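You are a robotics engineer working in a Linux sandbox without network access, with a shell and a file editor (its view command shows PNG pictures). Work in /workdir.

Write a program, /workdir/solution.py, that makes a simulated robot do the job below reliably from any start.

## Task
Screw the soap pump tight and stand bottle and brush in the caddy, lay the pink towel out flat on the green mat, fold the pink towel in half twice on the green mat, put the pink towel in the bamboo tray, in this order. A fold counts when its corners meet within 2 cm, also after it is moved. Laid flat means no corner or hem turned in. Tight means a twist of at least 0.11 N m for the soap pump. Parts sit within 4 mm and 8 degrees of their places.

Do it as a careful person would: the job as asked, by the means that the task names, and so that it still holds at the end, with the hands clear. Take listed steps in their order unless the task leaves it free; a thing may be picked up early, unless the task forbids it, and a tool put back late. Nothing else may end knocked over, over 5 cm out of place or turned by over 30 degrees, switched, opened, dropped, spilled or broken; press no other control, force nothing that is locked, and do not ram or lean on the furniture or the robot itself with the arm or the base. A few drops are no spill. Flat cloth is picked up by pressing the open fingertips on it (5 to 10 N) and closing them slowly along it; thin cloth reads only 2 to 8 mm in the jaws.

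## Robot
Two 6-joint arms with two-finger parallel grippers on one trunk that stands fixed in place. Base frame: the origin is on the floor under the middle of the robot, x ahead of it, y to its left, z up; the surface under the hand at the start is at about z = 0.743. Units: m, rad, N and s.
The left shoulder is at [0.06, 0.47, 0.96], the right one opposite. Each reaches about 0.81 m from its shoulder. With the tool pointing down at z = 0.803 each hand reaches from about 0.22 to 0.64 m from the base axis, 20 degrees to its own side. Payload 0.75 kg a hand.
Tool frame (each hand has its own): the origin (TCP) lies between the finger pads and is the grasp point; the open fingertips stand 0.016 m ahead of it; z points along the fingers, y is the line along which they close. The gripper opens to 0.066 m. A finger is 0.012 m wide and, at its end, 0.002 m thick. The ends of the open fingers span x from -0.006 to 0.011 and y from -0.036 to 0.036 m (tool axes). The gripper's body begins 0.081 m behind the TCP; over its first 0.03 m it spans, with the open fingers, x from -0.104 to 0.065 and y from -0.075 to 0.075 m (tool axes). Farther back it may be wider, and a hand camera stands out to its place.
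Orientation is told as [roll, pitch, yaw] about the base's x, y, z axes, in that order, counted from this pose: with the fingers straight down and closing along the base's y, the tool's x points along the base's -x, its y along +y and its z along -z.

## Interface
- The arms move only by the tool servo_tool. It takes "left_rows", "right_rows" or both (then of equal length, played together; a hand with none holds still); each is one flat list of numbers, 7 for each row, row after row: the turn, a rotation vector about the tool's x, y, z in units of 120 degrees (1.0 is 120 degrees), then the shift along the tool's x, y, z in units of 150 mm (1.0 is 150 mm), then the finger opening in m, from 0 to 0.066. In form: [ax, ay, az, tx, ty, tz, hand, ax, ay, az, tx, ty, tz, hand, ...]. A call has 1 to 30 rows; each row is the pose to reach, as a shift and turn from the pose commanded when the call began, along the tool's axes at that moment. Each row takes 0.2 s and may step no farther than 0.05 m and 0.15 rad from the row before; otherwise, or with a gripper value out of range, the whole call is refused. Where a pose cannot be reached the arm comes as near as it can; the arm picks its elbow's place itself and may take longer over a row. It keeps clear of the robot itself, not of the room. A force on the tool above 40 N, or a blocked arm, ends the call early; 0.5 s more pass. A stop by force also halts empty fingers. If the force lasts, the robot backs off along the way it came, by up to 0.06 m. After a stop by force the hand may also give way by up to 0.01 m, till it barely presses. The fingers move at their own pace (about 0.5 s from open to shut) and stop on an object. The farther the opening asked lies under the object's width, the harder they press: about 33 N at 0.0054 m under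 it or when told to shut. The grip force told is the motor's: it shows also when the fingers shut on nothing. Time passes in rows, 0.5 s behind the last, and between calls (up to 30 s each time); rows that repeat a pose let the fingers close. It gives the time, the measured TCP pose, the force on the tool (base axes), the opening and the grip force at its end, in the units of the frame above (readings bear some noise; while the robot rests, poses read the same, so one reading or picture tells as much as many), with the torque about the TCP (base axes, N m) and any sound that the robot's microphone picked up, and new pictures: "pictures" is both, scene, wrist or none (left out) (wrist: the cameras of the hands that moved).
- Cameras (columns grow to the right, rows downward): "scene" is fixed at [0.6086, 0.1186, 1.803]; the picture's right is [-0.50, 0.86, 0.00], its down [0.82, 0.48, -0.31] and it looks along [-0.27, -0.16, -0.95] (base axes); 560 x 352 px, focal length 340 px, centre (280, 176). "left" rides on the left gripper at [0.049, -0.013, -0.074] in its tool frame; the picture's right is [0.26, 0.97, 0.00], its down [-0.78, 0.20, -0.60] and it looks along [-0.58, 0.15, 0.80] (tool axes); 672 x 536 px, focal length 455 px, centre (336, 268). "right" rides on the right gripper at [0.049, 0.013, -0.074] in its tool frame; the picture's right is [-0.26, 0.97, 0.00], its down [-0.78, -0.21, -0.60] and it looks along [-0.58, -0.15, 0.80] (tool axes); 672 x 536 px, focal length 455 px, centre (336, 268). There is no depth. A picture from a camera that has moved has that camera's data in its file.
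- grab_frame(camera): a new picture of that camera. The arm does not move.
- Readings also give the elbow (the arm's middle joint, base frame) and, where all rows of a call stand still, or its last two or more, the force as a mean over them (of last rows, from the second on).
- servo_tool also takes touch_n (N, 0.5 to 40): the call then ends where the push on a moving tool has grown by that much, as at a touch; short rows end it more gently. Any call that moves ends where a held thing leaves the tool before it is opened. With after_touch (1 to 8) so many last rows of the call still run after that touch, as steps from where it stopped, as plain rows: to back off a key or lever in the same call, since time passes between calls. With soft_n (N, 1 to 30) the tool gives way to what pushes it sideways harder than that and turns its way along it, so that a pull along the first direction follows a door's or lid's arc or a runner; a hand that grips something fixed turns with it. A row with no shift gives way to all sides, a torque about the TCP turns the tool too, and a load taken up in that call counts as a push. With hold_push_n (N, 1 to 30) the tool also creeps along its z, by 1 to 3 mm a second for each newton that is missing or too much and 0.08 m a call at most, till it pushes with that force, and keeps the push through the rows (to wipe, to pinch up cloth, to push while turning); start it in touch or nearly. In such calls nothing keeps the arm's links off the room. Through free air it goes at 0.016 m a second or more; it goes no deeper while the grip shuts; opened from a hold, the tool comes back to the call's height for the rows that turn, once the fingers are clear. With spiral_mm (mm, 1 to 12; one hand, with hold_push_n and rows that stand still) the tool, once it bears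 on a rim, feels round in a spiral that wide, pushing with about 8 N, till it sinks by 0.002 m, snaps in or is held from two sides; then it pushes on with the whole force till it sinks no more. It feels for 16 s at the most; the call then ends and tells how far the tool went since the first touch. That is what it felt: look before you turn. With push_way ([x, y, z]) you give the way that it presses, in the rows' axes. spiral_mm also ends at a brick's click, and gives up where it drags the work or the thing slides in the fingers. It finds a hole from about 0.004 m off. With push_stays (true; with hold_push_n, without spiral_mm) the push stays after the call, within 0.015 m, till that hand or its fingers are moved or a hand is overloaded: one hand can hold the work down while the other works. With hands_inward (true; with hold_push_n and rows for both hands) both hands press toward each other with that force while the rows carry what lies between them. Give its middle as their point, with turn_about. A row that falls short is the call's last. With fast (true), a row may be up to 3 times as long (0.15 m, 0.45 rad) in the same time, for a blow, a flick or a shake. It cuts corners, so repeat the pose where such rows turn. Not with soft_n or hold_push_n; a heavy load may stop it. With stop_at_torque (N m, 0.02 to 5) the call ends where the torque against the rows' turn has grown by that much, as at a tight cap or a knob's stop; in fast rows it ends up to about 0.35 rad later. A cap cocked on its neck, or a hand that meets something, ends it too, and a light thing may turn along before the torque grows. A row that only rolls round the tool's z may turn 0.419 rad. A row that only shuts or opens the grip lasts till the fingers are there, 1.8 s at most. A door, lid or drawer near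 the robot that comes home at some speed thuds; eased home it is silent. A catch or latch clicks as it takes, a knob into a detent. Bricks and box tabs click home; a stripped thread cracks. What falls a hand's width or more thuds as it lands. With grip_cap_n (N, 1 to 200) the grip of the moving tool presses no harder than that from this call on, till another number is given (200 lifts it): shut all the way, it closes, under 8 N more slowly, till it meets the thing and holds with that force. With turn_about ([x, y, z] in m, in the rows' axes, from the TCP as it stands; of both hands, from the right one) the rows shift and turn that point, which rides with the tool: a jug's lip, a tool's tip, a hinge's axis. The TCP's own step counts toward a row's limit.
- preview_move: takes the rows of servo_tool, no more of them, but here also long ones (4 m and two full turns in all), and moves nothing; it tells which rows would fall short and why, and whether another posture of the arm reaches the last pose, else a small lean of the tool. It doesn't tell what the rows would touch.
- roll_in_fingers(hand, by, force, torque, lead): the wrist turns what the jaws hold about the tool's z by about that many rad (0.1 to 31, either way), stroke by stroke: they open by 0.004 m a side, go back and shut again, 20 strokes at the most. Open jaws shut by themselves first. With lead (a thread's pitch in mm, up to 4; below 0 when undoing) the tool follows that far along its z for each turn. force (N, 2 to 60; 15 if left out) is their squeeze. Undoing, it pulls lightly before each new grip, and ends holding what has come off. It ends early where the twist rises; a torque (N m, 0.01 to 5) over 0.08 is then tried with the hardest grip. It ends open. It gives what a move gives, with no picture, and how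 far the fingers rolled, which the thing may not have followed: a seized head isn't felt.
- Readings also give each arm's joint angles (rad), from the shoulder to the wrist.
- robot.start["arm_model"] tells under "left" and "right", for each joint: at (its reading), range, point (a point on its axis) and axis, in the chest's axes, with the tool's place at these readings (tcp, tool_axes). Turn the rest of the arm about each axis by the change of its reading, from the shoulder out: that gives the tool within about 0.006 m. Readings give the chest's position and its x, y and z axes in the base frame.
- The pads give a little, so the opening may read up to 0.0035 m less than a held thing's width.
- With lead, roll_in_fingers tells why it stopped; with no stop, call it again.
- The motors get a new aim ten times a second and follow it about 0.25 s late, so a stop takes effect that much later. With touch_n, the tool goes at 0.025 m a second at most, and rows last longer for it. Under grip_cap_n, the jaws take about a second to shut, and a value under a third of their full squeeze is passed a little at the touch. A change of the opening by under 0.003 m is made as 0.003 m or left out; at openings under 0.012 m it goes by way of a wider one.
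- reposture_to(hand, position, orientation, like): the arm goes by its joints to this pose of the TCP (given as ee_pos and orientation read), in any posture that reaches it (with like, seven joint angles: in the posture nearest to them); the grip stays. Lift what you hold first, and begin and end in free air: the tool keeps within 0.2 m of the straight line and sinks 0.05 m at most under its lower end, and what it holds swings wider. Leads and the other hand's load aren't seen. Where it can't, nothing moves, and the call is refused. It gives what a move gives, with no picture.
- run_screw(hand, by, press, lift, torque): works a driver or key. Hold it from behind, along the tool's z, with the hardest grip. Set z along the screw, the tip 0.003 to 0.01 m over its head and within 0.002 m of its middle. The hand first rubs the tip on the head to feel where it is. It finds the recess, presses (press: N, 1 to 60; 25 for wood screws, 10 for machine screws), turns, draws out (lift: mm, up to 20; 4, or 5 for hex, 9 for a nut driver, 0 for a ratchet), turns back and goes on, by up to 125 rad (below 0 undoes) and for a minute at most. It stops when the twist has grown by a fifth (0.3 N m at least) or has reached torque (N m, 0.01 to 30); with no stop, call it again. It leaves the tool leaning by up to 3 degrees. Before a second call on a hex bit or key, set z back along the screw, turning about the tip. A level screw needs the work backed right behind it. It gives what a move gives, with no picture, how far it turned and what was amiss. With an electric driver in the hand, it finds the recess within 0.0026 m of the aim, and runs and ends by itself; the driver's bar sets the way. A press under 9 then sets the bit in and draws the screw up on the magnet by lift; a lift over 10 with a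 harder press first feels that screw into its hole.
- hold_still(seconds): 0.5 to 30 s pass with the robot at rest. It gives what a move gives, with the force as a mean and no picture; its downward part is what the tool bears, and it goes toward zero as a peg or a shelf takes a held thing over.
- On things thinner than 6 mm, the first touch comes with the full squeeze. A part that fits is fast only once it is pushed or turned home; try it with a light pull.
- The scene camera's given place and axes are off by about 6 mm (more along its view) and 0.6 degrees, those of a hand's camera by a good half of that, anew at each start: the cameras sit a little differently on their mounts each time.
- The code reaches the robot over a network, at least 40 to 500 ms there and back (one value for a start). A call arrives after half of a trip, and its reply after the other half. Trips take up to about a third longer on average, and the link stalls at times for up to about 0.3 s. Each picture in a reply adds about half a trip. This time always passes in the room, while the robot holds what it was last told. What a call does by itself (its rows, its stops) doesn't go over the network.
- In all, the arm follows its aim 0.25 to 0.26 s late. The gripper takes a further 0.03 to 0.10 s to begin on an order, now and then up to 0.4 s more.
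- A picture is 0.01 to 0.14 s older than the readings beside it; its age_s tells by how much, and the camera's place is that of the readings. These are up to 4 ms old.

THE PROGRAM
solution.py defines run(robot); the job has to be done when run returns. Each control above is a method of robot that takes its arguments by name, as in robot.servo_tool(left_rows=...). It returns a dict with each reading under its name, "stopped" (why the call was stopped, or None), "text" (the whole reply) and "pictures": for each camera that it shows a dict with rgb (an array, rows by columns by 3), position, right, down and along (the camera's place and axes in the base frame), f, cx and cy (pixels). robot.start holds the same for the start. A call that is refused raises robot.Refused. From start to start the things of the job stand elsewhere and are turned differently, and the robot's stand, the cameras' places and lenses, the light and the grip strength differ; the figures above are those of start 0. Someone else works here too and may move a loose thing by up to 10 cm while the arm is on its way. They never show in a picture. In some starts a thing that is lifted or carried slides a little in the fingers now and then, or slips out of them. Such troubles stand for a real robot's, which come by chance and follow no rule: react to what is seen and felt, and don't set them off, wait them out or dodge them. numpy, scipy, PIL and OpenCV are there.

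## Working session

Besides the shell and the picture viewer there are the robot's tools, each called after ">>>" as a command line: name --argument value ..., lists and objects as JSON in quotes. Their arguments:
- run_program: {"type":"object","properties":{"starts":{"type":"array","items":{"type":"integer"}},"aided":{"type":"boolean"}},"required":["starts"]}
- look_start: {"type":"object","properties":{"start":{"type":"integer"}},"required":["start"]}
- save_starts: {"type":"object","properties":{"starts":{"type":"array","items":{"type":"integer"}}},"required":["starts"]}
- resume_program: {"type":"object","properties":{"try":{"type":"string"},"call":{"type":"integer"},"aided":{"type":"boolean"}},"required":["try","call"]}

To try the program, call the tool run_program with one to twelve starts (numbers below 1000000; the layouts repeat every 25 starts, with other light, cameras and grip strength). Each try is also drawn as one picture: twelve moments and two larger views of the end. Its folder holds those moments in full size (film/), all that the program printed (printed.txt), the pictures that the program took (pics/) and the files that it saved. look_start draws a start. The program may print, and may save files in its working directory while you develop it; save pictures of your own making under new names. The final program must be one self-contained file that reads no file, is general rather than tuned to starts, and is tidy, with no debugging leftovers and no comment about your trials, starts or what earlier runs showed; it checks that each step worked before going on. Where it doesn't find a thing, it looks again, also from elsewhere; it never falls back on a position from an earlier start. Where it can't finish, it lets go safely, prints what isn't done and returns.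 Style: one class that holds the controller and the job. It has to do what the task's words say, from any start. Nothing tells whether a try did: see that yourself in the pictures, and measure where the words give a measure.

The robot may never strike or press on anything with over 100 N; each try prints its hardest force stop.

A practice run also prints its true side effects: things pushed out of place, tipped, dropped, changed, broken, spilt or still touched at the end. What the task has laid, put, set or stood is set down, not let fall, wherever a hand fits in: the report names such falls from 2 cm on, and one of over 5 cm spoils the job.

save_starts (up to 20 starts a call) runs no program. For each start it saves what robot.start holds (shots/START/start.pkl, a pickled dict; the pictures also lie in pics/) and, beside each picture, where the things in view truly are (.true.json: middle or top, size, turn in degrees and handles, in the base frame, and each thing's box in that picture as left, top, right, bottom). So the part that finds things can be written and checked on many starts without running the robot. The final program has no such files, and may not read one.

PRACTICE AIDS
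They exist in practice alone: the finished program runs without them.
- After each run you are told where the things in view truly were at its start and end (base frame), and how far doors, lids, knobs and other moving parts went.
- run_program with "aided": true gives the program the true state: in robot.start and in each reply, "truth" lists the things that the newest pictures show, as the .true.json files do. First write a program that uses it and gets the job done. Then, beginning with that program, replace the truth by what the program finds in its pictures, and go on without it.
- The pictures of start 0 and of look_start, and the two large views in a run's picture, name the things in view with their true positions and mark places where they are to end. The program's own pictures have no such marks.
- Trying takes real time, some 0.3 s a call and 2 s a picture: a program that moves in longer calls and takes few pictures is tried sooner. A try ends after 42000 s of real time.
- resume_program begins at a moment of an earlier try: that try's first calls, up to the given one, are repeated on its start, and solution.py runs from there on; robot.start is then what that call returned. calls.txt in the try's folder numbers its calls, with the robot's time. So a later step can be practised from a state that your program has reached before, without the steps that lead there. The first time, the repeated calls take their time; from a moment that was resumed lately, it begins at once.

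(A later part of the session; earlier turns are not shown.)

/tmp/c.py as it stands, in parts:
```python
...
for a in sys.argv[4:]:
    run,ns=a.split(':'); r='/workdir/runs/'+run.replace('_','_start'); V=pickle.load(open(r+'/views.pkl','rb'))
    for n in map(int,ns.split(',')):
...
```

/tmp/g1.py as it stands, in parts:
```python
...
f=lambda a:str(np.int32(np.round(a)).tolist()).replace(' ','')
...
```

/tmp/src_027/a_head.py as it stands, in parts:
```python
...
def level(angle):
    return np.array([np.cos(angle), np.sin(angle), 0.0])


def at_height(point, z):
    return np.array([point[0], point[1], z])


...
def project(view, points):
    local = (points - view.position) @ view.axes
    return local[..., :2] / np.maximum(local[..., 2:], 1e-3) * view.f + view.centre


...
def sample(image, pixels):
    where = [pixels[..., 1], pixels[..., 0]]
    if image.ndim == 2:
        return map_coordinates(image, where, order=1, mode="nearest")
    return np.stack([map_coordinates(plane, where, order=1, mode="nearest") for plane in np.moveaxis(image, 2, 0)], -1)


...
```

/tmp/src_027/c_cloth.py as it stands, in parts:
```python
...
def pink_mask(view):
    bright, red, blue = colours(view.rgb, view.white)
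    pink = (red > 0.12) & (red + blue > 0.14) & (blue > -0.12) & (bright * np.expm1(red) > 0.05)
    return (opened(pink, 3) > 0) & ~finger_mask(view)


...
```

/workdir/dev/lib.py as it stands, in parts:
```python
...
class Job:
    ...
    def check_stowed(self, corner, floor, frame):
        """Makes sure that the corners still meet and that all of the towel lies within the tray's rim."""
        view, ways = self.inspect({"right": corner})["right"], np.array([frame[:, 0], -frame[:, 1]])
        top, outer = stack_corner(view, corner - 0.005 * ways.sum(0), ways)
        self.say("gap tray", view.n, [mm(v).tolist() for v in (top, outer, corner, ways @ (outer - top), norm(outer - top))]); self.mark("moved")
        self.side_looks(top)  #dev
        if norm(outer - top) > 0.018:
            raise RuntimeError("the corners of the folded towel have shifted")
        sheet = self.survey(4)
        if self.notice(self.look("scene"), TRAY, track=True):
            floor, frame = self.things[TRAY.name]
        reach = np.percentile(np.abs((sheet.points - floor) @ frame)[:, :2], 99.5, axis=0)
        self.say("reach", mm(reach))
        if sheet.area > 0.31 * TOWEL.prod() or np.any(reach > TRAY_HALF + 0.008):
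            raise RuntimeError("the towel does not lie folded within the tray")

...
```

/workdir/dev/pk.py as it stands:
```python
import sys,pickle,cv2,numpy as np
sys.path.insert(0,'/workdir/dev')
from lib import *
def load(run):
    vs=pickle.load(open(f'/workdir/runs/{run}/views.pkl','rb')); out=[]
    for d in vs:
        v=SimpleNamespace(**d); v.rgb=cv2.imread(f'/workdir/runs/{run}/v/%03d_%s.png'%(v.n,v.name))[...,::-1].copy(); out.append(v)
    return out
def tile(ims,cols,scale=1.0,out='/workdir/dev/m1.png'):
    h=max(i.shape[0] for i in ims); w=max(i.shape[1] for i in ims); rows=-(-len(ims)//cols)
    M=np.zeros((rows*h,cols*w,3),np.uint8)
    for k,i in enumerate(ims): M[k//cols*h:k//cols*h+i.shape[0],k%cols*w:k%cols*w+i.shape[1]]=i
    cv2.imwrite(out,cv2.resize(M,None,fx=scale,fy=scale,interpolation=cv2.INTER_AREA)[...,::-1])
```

```bash
cd /workdir/dev; ls exp /tmp/src_* ; grep -n -i "put_back\|regrip\|def shift\|def correct" -r exp old_towel*.py /tmp/src_0*/p_towel.py | head -20; python3 /tmp/g1.py 024 | cut -c1-200 | head -40
```

```text
/tmp/src_023:
a_head.py
b_things.py
c_cloth.py
j_motion.py
m_things.py
p_towel.py

/tmp/src_024:
a_head.py
b_things.py
c_cloth.py
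j_motion.py
m_things.py
p_towel.py

/tmp/src_025:
a_head.py
b_things.py
c_cloth.py
j_motion.py
m_things.py
p_towel.py

/tmp/src_026:
a_head.py
b_things.py
c_cloth.py
j_motion.py
m_things.py
p_towel.py

/tmp/src_027:
a_head.py
b_things.py
c_cloth.py
j_motion.py
m_things.py
p_towel.py
z_run.py

exp:
all1.py
cal.py
pin.py
pm1.py
pm2.py
pm3.py
tw1.py
tw10.py
tw11.py
tw2.py
tw3.py
tw4.py
tw5.py
tw6.py
tw7.py
tw8.py
tw9.py
/tmp/src_024/p_towel.py:137:    def put_back(self, grips):
/tmp/src_024/p_towel.py:374:    def shift_top(self, grips, shifts, outward, peel):
/tmp/src_024/p_towel.py:382:        self.put_back(grips)
/tmp/src_024/p_towel.py:466:        self.put_back({"right": grip})
107 (0.6, 0) (0.046, 0.065, 0.022, 1.0, (0.045, 0.06)) 
    l want [-24,-7] z0 [19,6] w 4.7  shu T[20,-13,38] B[23,-6,7] ove T[-5,-22,51] B[1,-10,19] ope T[-28,-11,15] B[-23,-9,3] che T[-29,-10,12] B[-23,-9,5]
    r want [-15,-14] z0 [13,3] w 7.3  shu T[16,2,17] B[9,8,3] ove T[0,-10,28] B[-2,-6,3] ope T[-19,-16,11] B[-26,-6,3] che T[-18,-15,13] B[-26,-6,3]
107 (0.6, 0) (0.046, 0.065, 0.022, 1.0, (0.045, 0.06)) 
    l want [-18,-6] z0 [12,5] w 6.5  shu T[38,-6,36] B[29,-11,3] ove T[18,-12,50] B[16,-13,7] ope T[18,-12,35] B[12,-14,3] che T[1,-6,12] B[1,-9,6]
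    r want [-23,-5] z0 [13,3] w 10.7  shu T[29,10,28] B[32,11,3] ove T[6,5,38] B[23,1,2] ope T[6,7,28] B[12,3,3] che T[2,-4,16] B[0,-1,3]
107 (0.6, 0) (0.046, 0.065, 0.022, 1.0, (0.045, 0.06)) 
    l want [-18,-9] z0 [12,6] w 6.2  shu T[36,-6,37] B[34,-7,3] ove T[17,-17,50] B[20,-17,6] ope T[7,-18,33] B[11,-15,3] che T[-9,-12,16] B[-4,-13,3]
    r want [-25,-2] z0 [16,3] w 8.8  shu T[28,6,25] B[36,8,3] ove T[1,2,36] B[24,4,2] ope T[-4,3,22] B[3,6,3] che T[-14,4,13] B[-9,6,3]
107 (0.6, 0) (0.046, 0.065, 0.022, 1.0, (0.045, 0.06)) 
    l want [-13,-10] z0 [16,3] w 6.5  shu T[16,-4,16] B[13,-5,3] ove T[1,-13,28] B[2,-15,3] ope T[-18,-14,17] B[-12,-17,3] che T[-16,-13,16] B[-15,-18,3]
    r want [-20,0] z0 [13,3] w 7.5  shu T[11,3,15] B[13,2,3] ove T[-10,3,24] B[9,1,2] ope T[-25,3,20] B[-5,8,1] che T[-26,3,17] B[-12,8,3]
108 (1.0, 0) (0.056, 0.055, 0.022, 1.0, (0.045, 0.06)) 
    l want [-24,-8] z0 [18,3] w 7.6  shu T[45,-7,48] B[46,-8,4] ove T[21,-16,61] B[23,-16,8] ope T[-21,-15,12] B[-17,-16,3] che T[-23,-16,13] B[-17,-16,7]
    r want [-19,-8] z0 [21,3] w 7.0  shu T[31,4,21] B[32,11,4] ove T[11,-4,33] B[19,9,3] ope T[-13,-6,17] B[-20,14,11] che T[-14,-4,11] B[-20,9,6]
108 (1.0, 0) (0.056, 0.055, 0.022, 1.0, (0.045, 0.06)) 
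    l want [-18,-8] z0 [13,7] w 7.4  shu T[47,-1,47] B[40,-6,4] ove T[29,-11,60] B[23,-12,10] ope T[-15,-14,11] B[-18,-13,3] che T[-17,-14,10] B[-17,-13,9]
    r want [-25,5] z0 [11,6] w 6.5  shu T[33,0,23] B[34,11,3] ove T[7,4,34] B[10,15,3] ope T[-24,12,13] B[-28,11,9] che T[-26,13,9] B[-26,9,7]
108 (1.0, 0) (0.056, 0.055, 0.022, 1.0, (0.045, 0.06)) 
    l want [-18,-7] z0 [10,9] w 8.3  shu T[37,-4,14] B[40,-4,3] ove T[17,-11,28] B[27,-10,7] ope T[18,-13,14] B[24,-10,3] che T[1,-12,11] B[5,-7,3]
    r want [-25,1] z0 [9,7] w 8.3  shu T[37,2,14] B[38,11,3] ove T[11,0,25] B[15,9,3] ope T[13,4,13] B[13,11,3] che T[0,0,9] B[-5,2,6]
108 (1.0, 0) (0.056, 0.055, 0.022, 1.0, (0.045, 0.06)) 
    l want [-14,-2] z0 [11,3] w 7.4  shu T[36,-3,25] B[37,-10,3] ove T[20,-4,38] B[28,-8,4] ope T[22,-7,25] B[25,-12,3] che T[2,-5,11] B[4,-8,7]
    r want [-30,3] z0 [9,6] w 7.9  shu T[38,1,12] B[41,5,3] ove T[8,4,23] B[16,6,3] ope T[6,4,12] B[10,8,3] che T[-29,5,9] B[-25,16,5]
109 (0, 0) (0.056, 0.055, 0.022, 1.0, (0.045, 0.06)) 
    l want [-12,-7] z0 [14,3] w 6.8  shu T[42,-4,22] B[40,-5,3] ove T[32,-11,35] B[40,-8,7] ope T[-1,-10,21] B[35,-5,3] che T[-1,-10,21] B[35,-5,3]
    r want [-10,-3] z0 [17,3] w 7.2  shu T[35,5,20] B[32,7,3] ove T[27,2,32] B[30,1,4] ope T[3,2,29] B[30,1,3] che T[6,2,31] B[30,1,3]
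109 (0, 0) (0.056, 0.055, 0.022, 1.0, (0.045, 0.06)) 
    l want [24,-2] z0 [21,3] w 7.2  shu T[36,-8,36] B[6,-9,5] ove T[59,-10,48] B[31,-10,17] ope T[18,-6,15] B[17,-5,3] che T[16,-4,10] B[21,-4,3]
    r want [14,-4] z0 [31,3] w 7.2  shu T[38,3,35] B[24,3,5] ove T[53,-1,48] B[38,-1,17] ope T[9,0,15] B[26,-4,3] che T[9,0,15] B[26,-4,3]
109 (0, 0) (0.056, 0.055, 0.022, 1.0, (0.045, 0.06)) 
    l want [29,-2] z0 [10,3] w 7.6  shu T[29,-11,24] B[-7,-15,11] ove T[62,-13,34] B[29,-16,15] ope T[27,-11,7] B[31,-13,3] che T[31,-8,8] B[31,-11,3]
    r want [31,-8] z0 [15,3] w 7.2  shu T[33,3,25] B[3,5,4] ove T[64,-5,36] B[33,-2,15] ope T[29,-3,25] B[23,2,3] che T[34,-4,32] B[23,2,3]
109 (0, 0) (0.056, 0.055, 0.022, 1.0, (0.045, 0.06)) 
    l want [29,-5] z0 [8,3] w 7.6  shu T[33,-10,15] B[2,-4,2] ove T[63,-17,26] B[38,-15,9] ope T[34,-15,3] B[44,-13,5] che T[35,-14,3] B[44,-13,6]
    r want [20,-2] z0 [32,3] w 7.2  shu T[42,-1,44] B[21,3,7] ove T[62,-4,57] B[41,0,19] ope T[22,5,36] B[9,1,3] che T[54,-8,31] B[7,0,3]
110 (0.6, 0) (0.056, 0.055, 0.022, 1.0, (0.045, 0.06)) 
    l want [-18,-14] z0 [12,3] w 7.6  shu T[39,-5,19] B[33,-5,3] ove T[19,-19,32] B[39,-19,3] ope T[-5,-21,20] B[24,-20,3] che T[-10,-19,18] B[24,-20,3]
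    r want [-7,-7] z0 [19,3] w 7.6  shu T[41,11,48] B[30,7,3] ove T[35,5,63] B[32,-2,3] ope T[-1,0,15] B[-1,0,5] che T[-2,1,11] B[-1,0,5]
110 (0.6, 0) (0.056, 0.055, 0.022, 1.0, (0.045, 0.06)) Exception ignored on flushing sys.stdout:
BrokenPipeError: [Errno 32] Broken pipe
```

```bash
cd /workdir/dev; sed -n 366,425p /tmp/src_024/p_towel.py; sed -n 1,40p exp/tw9.py; grep -n "def edge_grip" -A9 /tmp/src_024/p_towel.py;  python3 /tmp/g1.py 024 | grep want | python3 -c "
import sys,re,ast
for l in sys.stdin:
    m=re.search(r'shu T(\[.*?\]) B(\[.*?\]) ove T(\[.*?\]) B(\[.*?\])',l); w=re.search(r' w ([\d.]+)',l)[1]
    T,B,T2,B2=map(ast.literal_eval,m.groups()); print(l.split()[0],w,T2[2],B2[2],end=' | ')"
```

```text
        if holding:
            self.rise(*holding)
            apart = (len(holding) - 1) * 0.13
            self.trace({hand: [self.on_mat(0, SIDE[hand] * (apart or 0.08), height) for height in (0.3, 0.05)] for hand in holding})
            self.release_cloth({hand: SIDE[hand] * level(np.pi / 2) for hand in holding}, OPEN)

    # ------------------------------------------------------------ folding the towel

    def shift_top(self, grips, shifts, outward, peel):
        """Takes upper layers by their hem, peels them back, and lays them down again a little way off."""
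        self.come_over(grips)
        self.pinch(grips)
        for hand, grip in grips.items():
            grip.middles = grip.middles + grip.drift + shifts[hand]
        self.trace({hand: [grip.middles[-1] - back * outward + up * UP for back, up in (peel, (0.015, 0.022), (0.0, 0.008))]
                    for hand, grip in grips.items()}, {hand: [grip.axes] * 3 for hand, grip in grips.items()}, 0.02)
        self.put_back(grips)

    def match_corners(self, bases, ways, aims, layers):
        """Shifts the flap of a fold until its corners lie so far inside those under them. Returns the latter."""
        bases = {hand: at_height(base, MAT_Z + 0.75 * layers * LAYER) for hand, base in bases.items()}
        spots = dict(bases)
        for attempt in range(6):
            tops, shifts = {}, {}
            for hand, view in self.inspect(spots).items():
                tops[hand], outer = stack_corner(view, bases[hand] - 0.01 * ways[hand][0], ways[hand])
                seen, known = ways[hand] @ (outer - tops[hand]), ways[hand] @ (bases[hand] - tops[hand])
                gap = np.where(seen > layers * LAYER / 2, seen, np.minimum(known, seen))
                bases[hand], shifts[hand] = tops[hand] + gap @ ways[hand], (gap - aims[hand]) @ ways[hand]
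                self.say("gap", hand, view.n, "seen", mm(seen), "known", mm(known), "gap", mm(gap))
            if self.lab(attempt, tops, bases, shifts, ways, aims, layers):
                return bases
            span, roll, inset, firm, peel = self.how
            grips = {hand: self.edge_grip(hand, tops[hand] + np.array([0.001 * layers - 0.004, -inset]) @ ways[hand], ways[hand][0],
                                          span, roll, layers * LAYER - 0.0005, firm=firm) for hand in tops}
            self.shift_top(grips, shifts, ways["right"][0], peel)
        raise Failure("the towel's corners do not meet")

    def fold_long(self, sheet):
        """Carries the far corners over onto the near ones. Returns those."""
        first = self.lift_edge({hand: sheet.corners[1, SIDE[hand]] for hand in HANDS}, 1)
        along = unit(sheet.corners[-1, 1] - sheet.corners[-1, -1])
        across, paths = np.cross(along, UP), {}
        bases = {hand: sheet.corners[-1, SIDE[hand]] + 0.004 * (across + SIDE[hand] * along) for hand in HANDS}
        for hand in HANDS:
            start, end = self.fingertip(hand), bases[hand] - SIDE[hand] * (INSET + 0.004) * along + 0.06 * across
            paths[hand] = [at_height(start + share * (end - start), MAT_Z + height)
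                           for share, height in ((0.3, 0.085), (0.55, 0.095), (0.8, 0.06), (0.95, 0.028), (1, 0.018))]
        swing = about_z(heading(along) - heading(first))
        self.carry_cloth(paths, {hand: [swing @ self.unleaned(hand)] * 5 for hand in HANDS}, 0.02)
        self.mark("rough")
        self.release_cloth(dict.fromkeys(HANDS, -across), 0.05)
        return self.match_corners(bases, {hand: np.array([-across, SIDE[hand] * along]) for hand in HANDS},
                                  {"left": [0.0, 0.011], "right": [0.0, -0.002]}, 2)

    def fold_across(self, corners):
        """Carries the left end of the doubled towel over onto its right end. Returns the corner where all four meet."""
        along = unit(corners["left"] - corners["right"])
        across = np.cross(along, UP)
        grips = {"left": self.edge_grip("left", corners["left"] + 0.05 * across - 0.002 * along, along, 0.058, 0.17, 0.0115)}
def true_corners(j): return np.array(j.truths['pink towel']['own_corners'])
def report(j,name):
    C=true_corners(j)[j.order]; D=norm(C[:,None,:2]-C[:,:2]); j.say(name,mm(D.max()),np.int32(mm(C-C[0])).tolist()); return D.max()
def lab(j,attempt,tops,bases,shifts,ways,aims,layers):
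    """truth decides the shifts; order = L1 near right, L2 far right, L3 far left, L4 near left"""
    j.mark('check'); L=true_corners(j)[j.order]; v=j.variant+j.cycle; rng=np.random.default_rng(v*10+attempt+layers)
    if layers==2: pairs={'left':(L[2],L[3]),'right':(L[1],L[0])}; true={h:ways[h]@(b-t) for h,(t,b) in pairs.items()}; T={h:p[0] for h,p in pairs.items()}
    else:
        W=L@ways['right'].T; true={'right':(W[:2].max(0)+W[:2].min(0))/2-W[2:].mean(0)}; T={'right':L[3]}; aims={'right':[0,0]}
    err={h:true[h]-aims[h] for h in tops}; worst=max(map(norm,err.values()))
    j.say('MATCH',layers,attempt,'true gap',{h:mm(g).tolist() for h,g in true.items()},'err',mm(worst),'top err',[mm(ways[h]@(tops[h]-T[h])).tolist() for h in tops])
    if worst>.07: raise Failure('too far off')
    extra=attempt==1 and worst<.008 and j.reading['time_s']<(420 if layers==2 else 480)
    if attempt>0 and not extra and (worst<.006 or attempt>=3+(layers==2) or (attempt>=2 and worst<.009)): return True
    for h in tops:
        shifts[h]=(err[h]-extra*rng.uniform([-.012,-.003],[.012,.008]))@ways[h]
        if norm((tops[h]-T[h])[:2])>.012: tops[h]=T[h]+.003*ways[h].sum(0); j.say('override',h)
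    j.release=[(1.,0),(0,0),(.6,0)][v%3]
    if layers==2: j.how=[(.056,.055,.022,1.,(.045,.06)),(.046,.065,.022,1.,(.045,.06))][v//3%2]
    else: j.how=[(.062,.15,.04,1.,(.07,.11)),(.062,.15,.03,1.,(.045,.06))][v//3%2]
    j.say('shift',layers,j.release,j.how,{h:mm(shifts[h][:2]).tolist() for h in tops})
Job.lab=lab
def stack_option(j,k):
    v=j.variant+k; j.release=[(1.,0),(.6,0),(0,0)][j.variant%3]
    j.how=[(.4,.014,.6,.028,1.),(.4,.018,.6,.035,.5),(.55,.018,.6,.028,.5),(.45,.014,.6,.022,1.)][v%4]; j.say('stack',j.release,j.how)
def towel(j):
    global lies_flat
    real=lies_flat; t=[0]
    lies_flat=lambda s: real(s) or (j.reading['time_s']>t[0]+260 and s.area>.96*TOWEL.prod())
    for attempt in range(9):
        try:
            t[0]=j.reading['time_s']
            sheet=j.spread_towel(); j.say('FLAT',j.truths['pink towel']['lies_open']); j.state('flat%d'%j.cycle)
            C=true_corners(j); j.order=[int(np.argmax(C[:,:2]@w)) for w in ([-1,-1],[1,-1],[1,1],[-1,1])]; j.say('order',j.order); j.mark('flat')
            corners=j.fold_long(sheet); j.state('fold1_%d'%j.cycle)
            j.fold_across(corners); sheet=j.survey(4); e=report(j,'FOLD2'); j.state('fold2_%d'%j.cycle)
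            for k in range(3):
                if e>.05: raise Failure('spoilt')
                if j.reading['time_s']>600: break
                stack_option(j,k); j.move_stack(sheet,np.array([.35,.04,MAT_Z]),level(-np.pi/2)); sheet=j.survey(4); e=report(j,'MOVED')
158:    def edge_grip(self, hand, edge, outward, span=0.058, roll=0.06, height=0.0055, freedom=0.0, firm=1.0):
159-        """A grip in which one finger holds the cloth down to a height while the other sweeps its edge up against it."""
160-        edge = at_height(edge, MAT_Z)
161-        axes = self.pinch_axes(hand, edge - 0.035 * outward, heading(outward), freedom, roll)
162-        across = axes[:, 1] * np.sign(axes[:, 1] @ outward)
163-        inner = at_height(edge + 0.009 * unit(at_height(across, 0)) - span * across, MAT_Z + 0.005 * abs(axes[2, 0]))
164-        middles = [inner + opening / 2 * across + max(height, -opening * across[2]) * UP for opening in np.linspace(span, 0, 11)]
165-        return SimpleNamespace(middles=np.array(middles), axes=axes, span=span, lift=0.03 * (UP - outward), firm=firm)
166-
167-    def holds_cloth(self, hand):
l 4.7 51 19 | r 7.3 28 3 | l 6.5 50 7 | r 10.7 38 2 | l 6.2 50 6 | r 8.8 36 2 | l 6.5 28 3 | r 7.5 24 2 | l 7.6 61 8 | r 7.0 33 3 | l 7.4 60 10 | r 6.5 34 3 | l 8.3 28 7 | r 8.3 25 3 | l 7.4 38 4 | r 7.9 23 3 | l 6.8 35 7 | r 7.2 32 4 | l 7.2 48 17 | r 7.2 48 17 | l 7.6 34 15 | r 7.2 36 15 | l 7.6 26 9 | r 7.2 57 19 | l 7.6 32 3 | r 7.6 63 3 | l 8.3 41 16 | r 7.9 61 16 | l 10.4 31 17 | r 7.9 62 19 | l 7.9 31 16 | r 7.9 63 24 | l 6.5 48 6 | r 6.5 48 16 | l 6.3 47 3 | r 6.1 48 18 | l 7.0 60 13 | r 7.8 29 4 | l 6.3 51 2 | r 8.4 30 4 | l 7.0 29 7 | r 3.9 29 3 | l 7.0 63 16 | r 7.3 35 13 | l 7.0 65 20 | r 6.5 37 18 | l 7.0 61 20 | r 7.0 48 15 | l 6.7 51 24 | r 2.7 49 3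 | l 6.5 47 14 | r 6.7 45 4 | l 6.5 56 9 | r 7.3 51 12 | l 7.0 29 3 | r 6.4 48 3 | l 10.2 51 16 | r 7.4 71 19 | l 8.3 64 38 | r 15.4 60 9 | l 8.6 60 26 | r 10.2 35 21 | l 7.4 23 6 | r 6.7 25 3 | l 10.2 36 16 | r 6.7 52 17 | l 7.7 41 19 | r 8.3 52 19 | l 8.0 48 21 | r 8.3 22 3 | l 10.3 24 3 | r 7.0 62 3 | l 8.3 49 16 | r 8.5 62 22 | l 8.7 22 12 | r 8.9 43 31 | l 11.8 25 14 | r 9.5 35 32 | l 4.2 48 3 | r 10.6 40 3 | l 7.7 49 14 | r 11.0 39 15 | l 7.3 53 16 | r 8.4 54 16 | l 2.9 30 17 | r 6.8 60 16 | l 6.5 49 14 | r 6.5 48 19 | l 6.5 49 19 | r 6.5 53 32 | l 7.1 48 18 | r 6.8 46 20 | l 7.1 46 17 | r 6.5 48 21 | 
```

```bash
cd /workdir; cat /tmp/c.py; grep -H -A2 "gap tray" runs/027_*/log.txt | grep -E "gap tray" | cut -c1-200; cat > /tmp/p3.py <<'E'
import sys,re,glob,ast; sys.path.insert(0,'/workdir/dev')
from pk import *
ims=[]
for r in sorted(glob.glob('/workdir/runs/027_*')):
    L=[l for l in open(r+'/log.txt') if 'gap tray' in l]
    if not L: continue
    vs=pickle.load(open(r+'/views.pkl','rb'))
    for l in L:
        n=int(l.split('gap tray')[1].split()[0]); top=np.array(ast.literal_eval(l[l.index('[['):])[0])/1000
        k=next(i for i in range(n+1,n+5) if vs[i]['name']=='right'); v=SimpleNamespace(**vs[k]); im=cv2.imread(r+'/v/%03d_right.png'%k)[...,::-1]
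        x,y=np.int32(project(v,top)); im=cv2.copyMakeBorder(im,200,200,200,200,0)[y+200-70:y+200+70,x+200-150:x+200+70]
        im=cv2.resize(np.clip(im*1.4,0,255).astype(np.uint8),None,fx=2,fy=2,interpolation=cv2.INTER_CUBIC); cv2.putText(im,r[-3:]+' %d'%k,(5,20),0,.7,(255,255,0),2); ims.append(im)
tile(ims,3,1)
E
python3 /tmp/p3.py
```

```text
import sys; sys.path.insert(0,"/workdir/dev")
from pk import *
# c.py cols crop scale run:n,n,n ... crops round the true corners
cols,crop,sc=int(sys.argv[1]),int(sys.argv[2]),float(sys.argv[3]); ims=[]
for a in sys.argv[4:]:
    run,ns=a.split(':'); r='/workdir/runs/'+run.replace('_','_start'); V=pickle.load(open(r+'/views.pkl','rb'))
    for n in map(int,ns.split(',')):
        v=SimpleNamespace(**V[n]); im=cv2.imread(r+'/v/%03d_%s.png'%(v.n,v.name))[...,::-1].copy(); im=np.clip(im*(200/v.white),0,255).astype(np.uint8)
        T=[x for x in (v.truth or []) if x['name']=='pink towel']; c=np.array([336,268.])
        if T:
            C=np.array(T[0]['own_corners']); P=project(v,C[np.argsort(C[:,2])]); c=np.median(P,0)
            for p,k in zip(P,[(0,0,255),(0,200,200),(255,255,0),(255,255,255)]): cv2.circle(im,tuple(np.int32(p)),2,k,-1)
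        im=cv2.getRectSubPix(im,(crop,crop),tuple(map(float,c)))
        cv2.putText(im,f'{run[4:]} n{v.n}',(5,16),0,.5,(255,255,0),1); ims.append(im)
tile(ims,cols,sc)
runs/027_start213/log.txt:[827.0] gap tray 193 [[465.2, -458.4, 764.0], [467.1, -464.4, 764.0], [472.1, -473.9, 764.0], [2.0, 6.0], 6.3]
runs/027_start215/log.txt:[549.4] gap tray 116 [[456.8, -441.7, 764.0], [471.3, -463.6, 764.0], [473.3, -467.6, 764.0], [14.9, 21.6], 26.3]
runs/027_start216/log.txt:[587.6] gap tray 120 [[437.4, -438.9, 764.0], [437.4, -438.9, 764.0], [478.2, -462.3, 764.0], [0.0, 0.0], 0.0]
runs/027_start216/log.txt:[927.0] gap tray 197 [[480.4, -440.7, 764.0], [485.0, -447.4, 764.0], [474.8, -464.2, 764.0], [4.6, 6.7], 8.2]
runs/027_start217/log.txt:[558.3] gap tray 136 [[445.7, -459.7, 764.0], [452.4, -473.3, 764.0], [467.3, -487.1, 764.0], [7.8, 12.9], 15.1]
runs/027_start218/log.txt:[573.9] gap tray 124 [[514.9, -381.0, 764.0], [515.1, -402.2, 764.0], [516.9, -413.1, 764.0], [1.0, 21.1], 21.2]
runs/027_start220/log.txt:[944.2] gap tray 228 [[467.6, -460.6, 764.0], [487.1, -461.0, 764.0], [476.4, -466.5, 764.0], [19.5, 0.4], 19.5]
runs/027_start221/log.txt:[590.4] gap tray 119 [[456.7, -455.8, 764.0], [470.6, -456.0, 764.0], [477.7, -467.2, 764.0], [13.9, 0.1], 13.9]
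runs/027_start222/log.txt:[831.2] gap tray 184 [[453.4, -403.4, 764.0], [462.4, -405.4, 764.0], [464.0, -406.4, 764.0], [9.0, 1.9], 9.2]
runs/027_start223/log.txt:[608.3] gap tray 119 [[460.1, -439.9, 764.0], [471.5, -445.3, 764.0], [481.6, -465.7, 764.0], [11.5, 5.3], 12.6]
```

View /workdir/dev/m1.png

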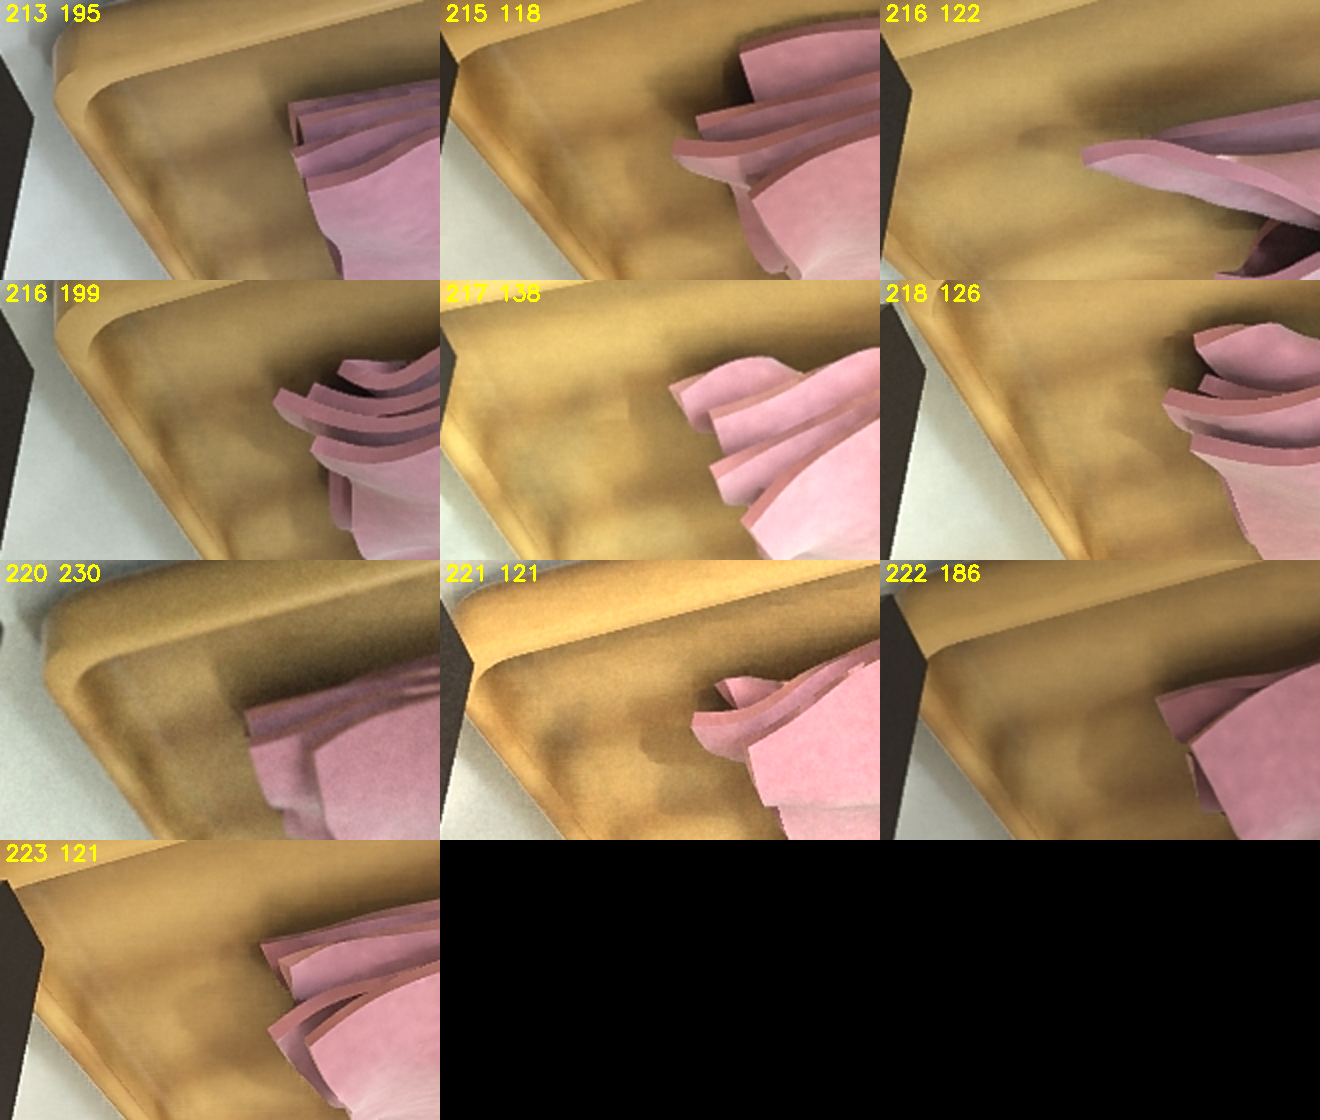

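```bash
cd /workdir; cut_log(){ awk -v a=$2 -v b=$3 '{t=$0; sub(/^\[ */,"",t); t=t+0; if(t>=a&&t<=b) print}' runs/027_start$1/log.txt | grep -v -E "@|press|drift|state" | cut -c1-215; }; cut_log 218 578 830
```

```text
[578.8] TRAY 18.4 [[0, 0, 0], [1, 13, 2], [10, 10, 5], [7, 17, 15]]
[578.8] RETRY RuntimeError('the corners of the folded towel have shifted') ['put_towel_away', 'stow', 'stow', 'check_stowed']
[578.8] TOWEL [[519, -388, 758], [516, -381, 768], [509, -398, 753], [510, -385, 755]] 0.23 0.789 tips [[265, 584, 1060], [506, -483, 816]] [37.5, 66.1]
[589.2] sheet [ 402.5 -335.1  743. ] [215.8 166.9] area 0.250 [1.69 1.74 1.8  1.8 ] [np.False_, np.False_] False
[589.2] TOWEL [[519, -388, 758], [516, -381, 768], [509, -398, 753], [510, -385, 755]] 0.23 0.789 tips [[269, 583, 1061], [270, -586, 1064]] [65.5, 66.1]
[591.8] heap 0 [ 384. -288.    0.]
[602.8] width [9.8]
[620.8] tip [ 452.9  -97.2 1110.6] [-10.9 -12.4   2.5]
[620.8] TOWEL [[423, -141, 1188], [417, -146, 1196], [460, -99, 1111], [424, -127, 1172]] 0.11 1.337 tips [[418, -50, 1089], [371, -105, 1313]] [65.5, 8.7]
[625.8] length 202 width 3.4
[625.8] TOWEL [[421, -132, 1186], [415, -138, 1194], [444, -105, 1112], [422, -115, 1170]] 0.11 1.337 tips [[450, -123, 1141], [371, -105, 1313]] [3.4, 8.7]
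[711.7] tip [ 360.1   90.5 1056.2] [0.3 4.4 2.5]
[711.7] TOWEL [[365, 90, 1055], [440, 95, 1186], [373, 113, 1424], [339, 107, 1268]] 0.09 1.489 tips [[379, 92, 1452], [334, 45, 1052]] [3.4, 66.1]
[716.0] length 394 width 2.2
[716.0] TOWEL [[361, 91, 1058], [434, 112, 1185], [373, 113, 1425], [341, 107, 1268]] 0.09 1.489 tips [[379, 92, 1453], [366, 110, 1089]] [3.4, 2.2]
[739.0] tip [ 372.7 -119.   841.2] [ 2.1 -3.4  2.5]
[739.0] TOWEL [[362, -133, 1313], [382, -156, 1113], [373, -120, 839], [377, -151, 946]] 0.09 1.347 tips [[351, -71, 828], [376, -106, 1308]] [65.5, 2.2]
[743.1] length 459 width 2.2
[743.1] TOWEL [[362, -133, 1313], [379, -157, 1112], [369, -121, 840], [386, -151, 945]] 0.09 1.346 tips [[375, -138, 857], [376, -106, 1307]] [2.2, 2.2]
[746.9] left 18 at [458.6 -84.5 942.2] err [  96.9 -231.4 -174.3] F [0.6, -1.3, -6.7] w 2.2 out of reach
[746.9] right 18 at [ 373.2 -143.1 1172.1] err [11.6  3.8 55.6] F [1.2, 0.8, 2.6] w 2.2 out of reach
[746.9] RETRY RuntimeError('the towel slipped from the fingers') ['put_towel_away', 'spread_towel', 'shake_out', 'take_diagonal', 'side_by_side']
[746.9] TOWEL [[366, -163, 1178], [412, -123, 952], [457, -71, 926], [430, -33, 827]] 0.14 1.196 tips [[466, -93, 930], [374, -143, 1155]] [2.2, 2.2]
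[749.0] left 77 at [ 470.4 -101.1  988.2] err [  8.9 -13.4  33.2] F [3.5, -6.1, -0.1] w 2.2 out of reach
[749.0] right 77 at [ 375.4 -144.8 1169.8] err [ 1.4 -2.4 -2.3] F [-5.2, -5.0, -10.3] w 2.2 out of reach
[750.0] left 370 at [ 472.7 -108.1 1011.6] err [  44.7 -279.8  202.1] F [-1.0, -2.4, -6.2] w 2.2 out of reach
[750.0] right 370 at [ 377.9 -145.8 1167.2] err [-50.6 -63.6 357.7] F [7.8, 8.5, 8.8] w 2.2 out of reach
[751.3] left 7 at [ 473.  -110.6 1018.1] err [-26.6 -21.5   6.5] F [-3.0, -1.9, -6.2] w 13.2 out of reach
[751.3] right 7 at [ 384.3 -151.6 1169.3] err [-22.5  10.2   2.1] F [-10.4, -9.4, -12.1] w 13.2 out of reach
[752.5] left 65 at [ 475.5 -111.9 1027.5] err [0.5 1.3 5.4] F [-1.5, -0.5, -5.1] w 66.1 out of reach
[752.5] right 65 at [ 386.4 -153.9 1171.5] err [ 1.5 -3.1  2.2] F [-11.8, -9.2, -11.5] w 66.1 out of reach
[753.4] left 39 at [ 477.9 -109.7 1034.8] err [ 206.7 -695.2  -43.6] F [-7.7, -9.2, -7.2] w 66.1 out of reach
[753.4] right 15 at [ 407.3 -191.1 1164.4] err [136.1 394.1  86.1] F [12.4, 10.2, 10.4] w 66.1 out of reach
[764.3] sheet [ 498.2 -132.3  743. ] [211.4 257.9] area 0.288 [1.3  1.23 1.77 2.74] [np.False_, np.False_] False
[764.3] TOWEL [[378, -237, 755], [504, -6, 746], [614, -142, 746], [413, 9, 754]] 0.28 0.81 tips [[268, 588, 1057], [269, -584, 1055]] [66.1, 66.1]
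[767.8] heap 0 [ 399.5 -221.8    0. ]
[777.3] width [0.0]
[779.7] heap 1 [ 408. -196.    0.]
[795.6] width [6.2]
[812.5] tip [ 417.6  -71.5 1015.7] [ 7.3 -0.1  2.5]
[812.5] TOWEL [[389, -110, 1401], [420, -20, 1278], [421, -72, 1014], [345, -117, 1086]] 0.11 1.475 tips [[390, -17, 995], [377, -100, 1456]] [66.1, 5.9]
[817.0] length 436 width 0.3
[817.0] TOWEL [[389, -109, 1401], [417, -12, 1281], [406, -35, 1019], [348, -121, 1087]] 0.1 1.475 tips [[435, -84, 1042], [377, -100, 1456]] [0.3, 5.9]
[821.9] RETRY RuntimeError('the towel slipped from the fingers') ['put_towel_away', 'spread_towel', 'shake_out', 'take_diagonal', 'side_by_side']
[821.9] TOWEL [[332, -190, 1080], [369, 2, 1013], [355, 171, 1158], [327, 140, 898]] 0.28 1.163 tips [[359, 149, 1100], [360, -149, 1101]] [0.0, 5.9]
```

```bash
cd /workdir; cut_log(){ awk -v a=$2 -v b=$3 '{t=$0; sub(/^\[ */,"",t); t=t+0; if(t>=a&&t<=b) print}' runs/027_start$1/log.txt | grep -v -E "@|press|drift|state" | cut -c1-215; }; cut_log 220 949 1100; echo; cut_log 215 555 765 | grep -v TOWEL
```

```text
[949.5] TRAY 20.0 [[0, 0, 0], [-3, -14, 6], [-2, -12, 12], [-16, -12, 19]]
[949.5] RETRY RuntimeError('the corners of the folded towel have shifted') ['put_towel_away', 'stow', 'stow', 'check_stowed']
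[949.5] TOWEL [[474, -465, 762], [477, -451, 756], [461, -463, 775], [475, -463, 768]] 0.24 0.783 tips [[270, 585, 1065], [458, -575, 822]] [36.8, 66.0]
[959.9] sheet [ 375.1 -383.8  743. ] [220.6 162.7] area 0.259 [1.8  1.77 1.57 1.87] [np.False_, np.False_] False
[959.9] TOWEL [[474, -465, 762], [477, -451, 756], [461, -463, 775], [475, -463, 768]] 0.24 0.783 tips [[268, 584, 1061], [266, -584, 1061]] [65.6, 66.0]
[962.3] heap 0 [ 388. -348.    0.]
[973.1] width [10.0]
[991.6] tip [ 382.3   17.1 1081.6] [-12.2 -11.1   2.5]
[991.6] TOWEL [[449, -102, 1201], [459, -74, 1119], [430, -110, 1214], [443, -115, 1210]] 0.12 1.337 tips [[348, 44, 1073], [379, -97, 1305]] [65.6, 9.6]
[995.6] length 247 width 0.0
[995.6] TOWEL [[449, -102, 1202], [459, -74, 1119], [430, -110, 1214], [443, -115, 1211]] 0.12 1.338 tips [[376, -7, 1106], [379, -97, 1305]] [0.0, 9.6]
[1004.9] tip [ 378.1  -33.3 1093.9] [ -5.3 -15.6   2.5]
[1004.9] TOWEL [[450, -102, 1202], [459, -74, 1119], [430, -110, 1214], [443, -115, 1210]] 0.12 1.337 tips [[323, -14, 1081], [379, -96, 1305]] [65.6, 9.6]
[1009.1] length 216 width 0.0
[1009.1] TOWEL [[450, -102, 1201], [459, -74, 1118], [431, -109, 1213], [443, -115, 1210]] 0.12 1.337 tips [[388, -58, 1127], [380, -96, 1304]] [0.0, 9.6]
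[1017.4] tip [ 366.8 -113.6 1124.8] [ 8.2 -3.2  2.5]
[1017.4] TOWEL [[450, -101, 1201], [459, -73, 1118], [431, -109, 1213], [444, -114, 1210]] 0.12 1.337 tips [[377, 82, 1062], [380, -96, 1304]] [66.0, 9.6]
[1023.2] length 176 width 6.4
[1023.2] TOWEL [[448, -103, 1199], [417, -63, 1145], [431, -114, 1213], [446, -117, 1210]] 0.09 1.336 tips [[376, -132, 1161], [380, -96, 1303]] [6.4, 9.6]
[1096.7] left 361 at [ 494.2  -32.1 1347.8] err [ 126.3 -142.9 -106.8] F [0.1, 2.0, 0.7] w 4.4 out of reach
[1096.7] RETRY RuntimeError('the towel could not be moved') ['put_towel_away', 'spread_towel', 'shake_out', 'take_diagonal', 'take_lowest_corner', 'carry_cloth']
[1096.7] TOWEL [[564, -40, 1208], [491, 28, 1329], [540, -66, 1168], [557, -36, 1194]] 0.13 1.383 tips [[506, -43, 1349], [371, -234, 1235]] [4.4, 66.0]
[1098.0] TIMEUP

[565.8] sheet [ 350. -385.  743.] [224.2 161.6] area 0.264 [1.84 1.8  1.64 1.83] [np.False_, np.False_] False
[568.4] heap 0 [ 370. -344.    0.]
[580.0] width [8.4]
[599.1] tip [ 384.2  -88.3 1105.8] [ 8.1 -0.   2.5]
[604.9] length 194 width 3.4
[695.8] tip [ 300.   123.7 1091.1] [-2.   5.3  2.5]
[700.0] length 368 width 2.5
[736.8] tip [353.4 -50.2 991.6] [ 2.1 -3.4  2.5]
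[741.4] length 461 width 0.0
[751.9] tip [347.3 -47.4 990.2] [5.  0.2 2.5]
[756.3] length 463 width 0.3
[763.3] RETRY RuntimeError('the towel slipped from the fingers') ['put_towel_away', 'spread_towel', 'shake_out', 'take_diagonal', 'side_by_side']
```

```bash
cd /workdir; for r in runs/025_*; do echo "== $r"; grep -E "FOLD2|MOVED|\] stack" $r/log.txt | cut -c1-150; done | awk '/==/{printf "\n%s ",$2} /FOLD2/{printf "\n   F2 %s",$0} /stack/{sub(/.*stack/,""); printf "\n      %s",$0} /MOVED/{sub(/.*MOVED/,""); printf " -> %s",$0}' | cut -c1-170
```

```text
runs/025_start100 
   F2 [400.1] FOLD2 10.8 [[0, 0, 0], [-1, 4, 7], [0, 7, 13], [4, 10, 19]]
       ('squeeze', 0.034, 0.5, 0) ->  200.0 [[0, 0, 0], [-160, -120, -1], [-160, -119, 8], [-160, -115, 14]]
runs/025_start101 
   F2 [200.8] FOLD2 9.1 [[0, 0, 0], [2, -1, 6], [6, -2, 12], [9, 1, 23]]
       ('squeeze', 0.034, 0.5, 0) ->  200.0 [[0, 0, 0], [-118, -159, 6], [-111, -164, 12], [-113, -165, 24]]
   F2 [466.3] FOLD2 16.0 [[0, 0, 0], [-4, 3, 9], [3, 3, 14], [12, 2, 23]]
       ('edge', 0.028, 0.6, 0.4) ->  17.5 [[0, 0, 0], [-5, -10, 4], [1, -13, 9], [7, -16, 23]]
       ('squeeze', 0.03, 0.5, 0) ->  15.1 [[0, 0, 0], [-4, -9, 10], [-4, -11, 19], [-2, -15, 25]]
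       ('squeeze', 0.026, 0.5, 0) ->  21.2 [[0, 0, 0], [-2, -11, 12], [-4, -15, 21], [-3, -21, 25]]
       ('squeeze', 0.034, 0.5, 0)
runs/025_start102 
   F2 [233.8] FOLD2 7.8 [[0, 0, 0], [5, -6, 2], [3, -7, 8], [6, 0, 16]]
       ('edge', 0.028, 0.6, 0.4) ->  26.0 [[0, 0, 0], [3, -9, -9], [1, -26, 6], [-1, -26, 16]]
       ('squeeze', 0.03, 0.5, 0) ->  26.2 [[0, 0, 0], [-2, -17, 5], [-9, -19, 11], [-20, -17, 13]]
       ('squeeze', 0.026, 0.5, 0) ->  34.0 [[0, 0, 0], [-7, -15, 12], [-13, -21, 18], [-25, -23, 22]]
       ('squeeze', 0.034, 0.5, 0)
runs/025_start103 
   F2 [500.6] FOLD2 21.3 [[0, 0, 0], [-1, -5, 7], [2, 3, 18], [13, 11, 23]]
       ('squeeze', 0.026, 0.5, 0) ->  28.3 [[0, 0, 0], [-8, -6, 10], [-2, 4, 23], [11, 15, 39]]
       ('squeeze', 0.034, 0.5, 0) ->  20.5 [[0, 0, 0], [-5, -13, 13], [1, -5, 27], [10, 1, 37]]
       ('edge', 0.028, 0.6, 0.4)
runs/025_start104 
   F2 [278.1] FOLD2 17.1 [[0, 0, 0], [-1, -2, 5], [5, -13, 13], [15, -8, 25]]
       ('squeeze', 0.026, 0.5, 0) ->  26.1 [[0, 0, 0], [1, 0, 6], [0, -8, 13], [14, 14, 34]]
       ('squeeze', 0.034, 0.5, 0) ->  20.5 [[0, 0, 0], [-3, 4, 4], [-8, -1, 10], [6, 14, 26]]
       ('edge', 0.028, 0.6, 0.4) ->  15.3 [[0, 0, 0], [-4, -1, 5], [-6, -7, 12], [2, 6, 22]]
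       ('squeeze', 0.03, 0.5, 0)
runs/025_start105 
   F2 [299.4] FOLD2 12.2 [[0, 0, 0], [-2, 5, 7], [2, 2, 13], [7, 10, 19]]
       ('squeeze', 0.034, 0.5, 0) ->  203.2 [[0, 0, 0], [-146, -139, -8], [-143, -144, -3], [-151, -136, 11]]
runs/025_start119 
   F2 [276.4] FOLD2 11.3 [[0, 0, 0], [1, -3, 6], [8, -8, 12], [5, -1, 20]]
       ('squeeze', 0.026, 0.5, 0) ->  11.0 [[0, 0, 0], [-10, 3, 10], [-5, -3, 19], [-11, -1, 29]]
       ('squeeze', 0.034, 0.5, 0) ->  17.1 [[0, 0, 0], [-11, 7, 5], [-5, -9, 17], [-16, -6, 25]]
       ('edge', 0.028, 0.6, 0.4) ->  24.0 [[0, 0, 0], [-16, 8, 3], [-7, -9, 9], [-24, -1, 11]]
       ('squeeze', 0.03, 0.5, 0)
runs/025_start120 
   F2 [306.1] FOLD2 11.4 [[0, 0, 0], [3, 6, 6], [0, -5, 11], [3, 3, 23]]
       ('squeeze', 0.026, 0.5, 0) ->  17.7 [[0, 0, 0], [2, 3, 7], [-3, -14, 12], [-4, -2, 21]]
       ('squeeze', 0.034, 0.5, 0) ->  17.1 [[0, 0, 0], [0, 2, 7], [-6, -14, 16], [-3, -3, 24]]
       ('edge', 0.028, 0.6, 0.4) ->  22.4 [[0, 0, 0], [-3, -3, 5], [-10, -20, 8], [-12, -10, 17]]
       ('squeeze', 0.03, 0.5, 0)
runs/025_start121 
   F2 [203.0] FOLD2 15.8 [[0, 0, 0], [-4, 3, 5], [5, -10, 20], [9, 2, 21]]
       ('squeeze', 0.034, 0.5, 0) ->  208.5 [[0, 0, 0], [-172, -113, 11], [-163, -130, 17], [-168, -115, 34]]
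   F2 [540.4] FOLD2 14.3 [[0, 0, 0], [10, -1, 8], [5, -7, 20], [2, 7, 19]]
       ('edge', 0.028, 0.6, 0.4) ->  18.8 [[0, 0, 0], [8, -7, 4], [3, -17, 7], [-5, 0, 15]]
       ('squeeze', 0.03, 0.5, 0) ->  17.3 [[0, 0, 0], [11, -5, 0], [3, -17, 4], [-4, -10, 18]]
       ('squeeze', 0.026, 0.5, 0)
runs/025_start122 
   F2 [250.8] FOLD2 15.0 [[0, 0, 0], [-2, 1, 6], [4, -4, 11], [13, 2, 26]]
       ('edge', 0.028, 0.6, 0.4) ->  18.0 [[0, 0, 0], [-6, -13, 0], [-1, -18, 4], [0, -17, 26]]
       ('squeeze', 0.03, 0.5, 0) ->  15.6 [[0, 0, 0], [-11, -6, 8], [-11, -11, 13], [-13, -8, 22]]
       ('squeeze', 0.026, 0.5, 0) ->  17.7 [[0, 0, 0], [-8, -7, 5], [-10, -14, 11], [-12, -13, 20]]
       ('squeeze', 0.034, 0.5, 0)
runs/025_start123 
   F2 [364.8] FOLD2 13.0 [[0, 0, 0], [6, -4, 6], [7, -11, 12], [6, -2, 21]]
       ('squeeze', 0.03, 0.5, 0) ->  19.4 [[0, 0, 0], [4, -10, 7], [4, -19, 9], [-2, -6, 22]]
       ('squeeze', 0.026, 0.5, 0) ->  17.7 [[0, 0, 0], [-4, -7, 9], [-5, -17, 10], [-11, -7, 23]]
       ('squeeze', 0.034, 0.5, 0) ->  26.0 [[0, 0, 0], [1, -12, 5], [1, -26, 6], [-7, -18, 21]]
       ('edge', 0.028, 0.6, 0.4)
runs/025_start124 
   F2 [178.5] FOLD2 10.2 [[0, 0, 0], [8, 3, 4], [8, -2, 12], [10, 2, 24]]
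       ('squeeze', 0.026, 0.5, 0) ->  13.0 [[0, 0, 0], [2, 9, 14], [5, -3, 17], [7, -3, 26]]
       ('squeeze', 0.034, 0.5, 0) ->  14.6 [[0, 0, 0], [1, 4, 18], [5, -7, 18], [5, -10, 27]]
       ('edge', 0.028, 0.6, 0.4) ->  23.0 [[0, 0, 0], [-6, 10, 17], [-2, -6, 13], [-5, -13, 16]]
       ('squeeze', 0.03, 0.5, 0)
   F2 [577.4] FOLD2 24.8 [[0, 0, 0], [10, -4, 6], [-7, 8, 2], [-9, 12, 20]]
       ('squeeze', 0.034, 0.5, 0) ->  219.2 [[0, 0, 0], [-77, -182, 0], [-82, -198, 4], [-85, -202, 12]]
```

```bash
cd /workdir; cat > /tmp/p4.py <<'E'
import sys,re,glob,ast; sys.path.insert(0,'/workdir/dev'); sys.path.insert(0,'/tmp')
from pk import *
from g1 import f
ims=[]
for r in sorted(glob.glob('/workdir/runs/027_*')):
    L=[l for l in open(r+'/log.txt') if 'gap tray' in l or '] order' in l]
    vs=pickle.load(open(r+'/views.pkl','rb'))
    for l in L:
        if 'order' in l: order=ast.literal_eval(l.split('order')[1]); continue
        n=int(l.split('gap tray')[1].split()[0]); top,outer=[np.array(a)/1000 for a in ast.literal_eval(l[l.index('[['):])[:2]]
        k=next(i for i in range(n+1,n+5) if vs[i]['name']=='right'); v=SimpleNamespace(**vs[k]); v.rgb=cv2.imread(r+'/v/%03d_right.png'%k)[...,::-1].copy()
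        C=np.array([t for t in vs[n+1]['truth'] if t['name']=='pink towel'][0]['own_corners'])[order]
        st=np.arange(-.06,.03,.0005); P=at_height(outer,.749)+st[:,None,None]*level(0)+st[:,None]*level(-np.pi/2)
        px=project(v,P); m=sample(pink_mask(v).astype(np.float32),px)>.5; Q=P[m&(st[:,None]>-.04)]-outer
        s=''
        for kk in(2,3,4):
            b=Q[np.argsort(Q@[1,-kk,0])[-5:]].mean(0); s+=' k%d %s'%(kk,f(b[:2]*1000))
        print(r[-3:],'true-outer',f((C-outer)*1000*[1,1,0]+C*[0,0,1000]-[0,0,749]),s)
        im=np.clip(sample(v.rgb.astype(np.float32),px)*1.3,0,255).astype(np.uint8); im[~m]//=2; im=cv2.resize(im,None,fx=2,fy=2)
        for c,col in zip(C,[(0,0,255),(0,200,200),(255,255,0),(255,255,255)]): cv2.circle(im,(int((-(c-outer)[1]+.06)*4000),int(((c-outer)[0]+.06)*4000)),3,col,-1)
        cv2.putText(im,r[-3:],(5,20),0,.7,(255,255,0),2); ims.append(im)
tile(ims,4,1)
E
python3 /tmp/p4.py
```

```text
213 true-outer [[-2,3,5],[-3,2,10],[0,3,19],[-1,6,26]]  k2 [-1,9] k3 [-1,9] k4 [-1,9]
215 true-outer [[-20,6,0],[-6,15,11],[1,17,14],[-14,22,30]]  k2 [-21,6] k3 [-22,6] k4 [-22,6]
216 true-outer [[15,-11,15],[-4,52,24],[-74,272,-3],[-86,190,-3]]  k2 [26,12] k3 [26,12] k4 [26,12]
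216 true-outer [[-26,0,3],[-17,3,5],[-9,-2,7],[-15,2,20]]  k2 [-1,11] k3 [-4,10] k4 [-19,6]
217 true-outer [[6,0,11],[-1,3,18],[1,8,30],[-3,16,40]]  k2 [7,11] k3 [6,11] k4 [3,10]
218 true-outer [[-6,4,4],[-5,17,6],[4,14,9],[1,21,19]]  k2 [-10,8] k3 [-10,8] k4 [-10,8]
220 true-outer [[-10,10,7],[-13,-4,13],[-12,-2,19],[-26,-2,26]]  k2 [-4,19] k3 [-4,18] k4 [-4,18]
221 true-outer [[-185,50,6],[-13,-1,4],[-5,-1,13],[-16,1,23]]  k2 [-9,10] k3 [-10,10] k4 [-10,10]
222 true-outer [[0,9,4],[-6,16,12],[-5,11,22],[-6,4,23]]  k2 [-3,18] k3 [-4,18] k4 [-5,18]
223 true-outer [[-12,3,0],[-17,-5,15],[-10,5,26],[-18,4,31]]  k2 [-4,6] k3 [-4,6] k4 [-4,6]
```

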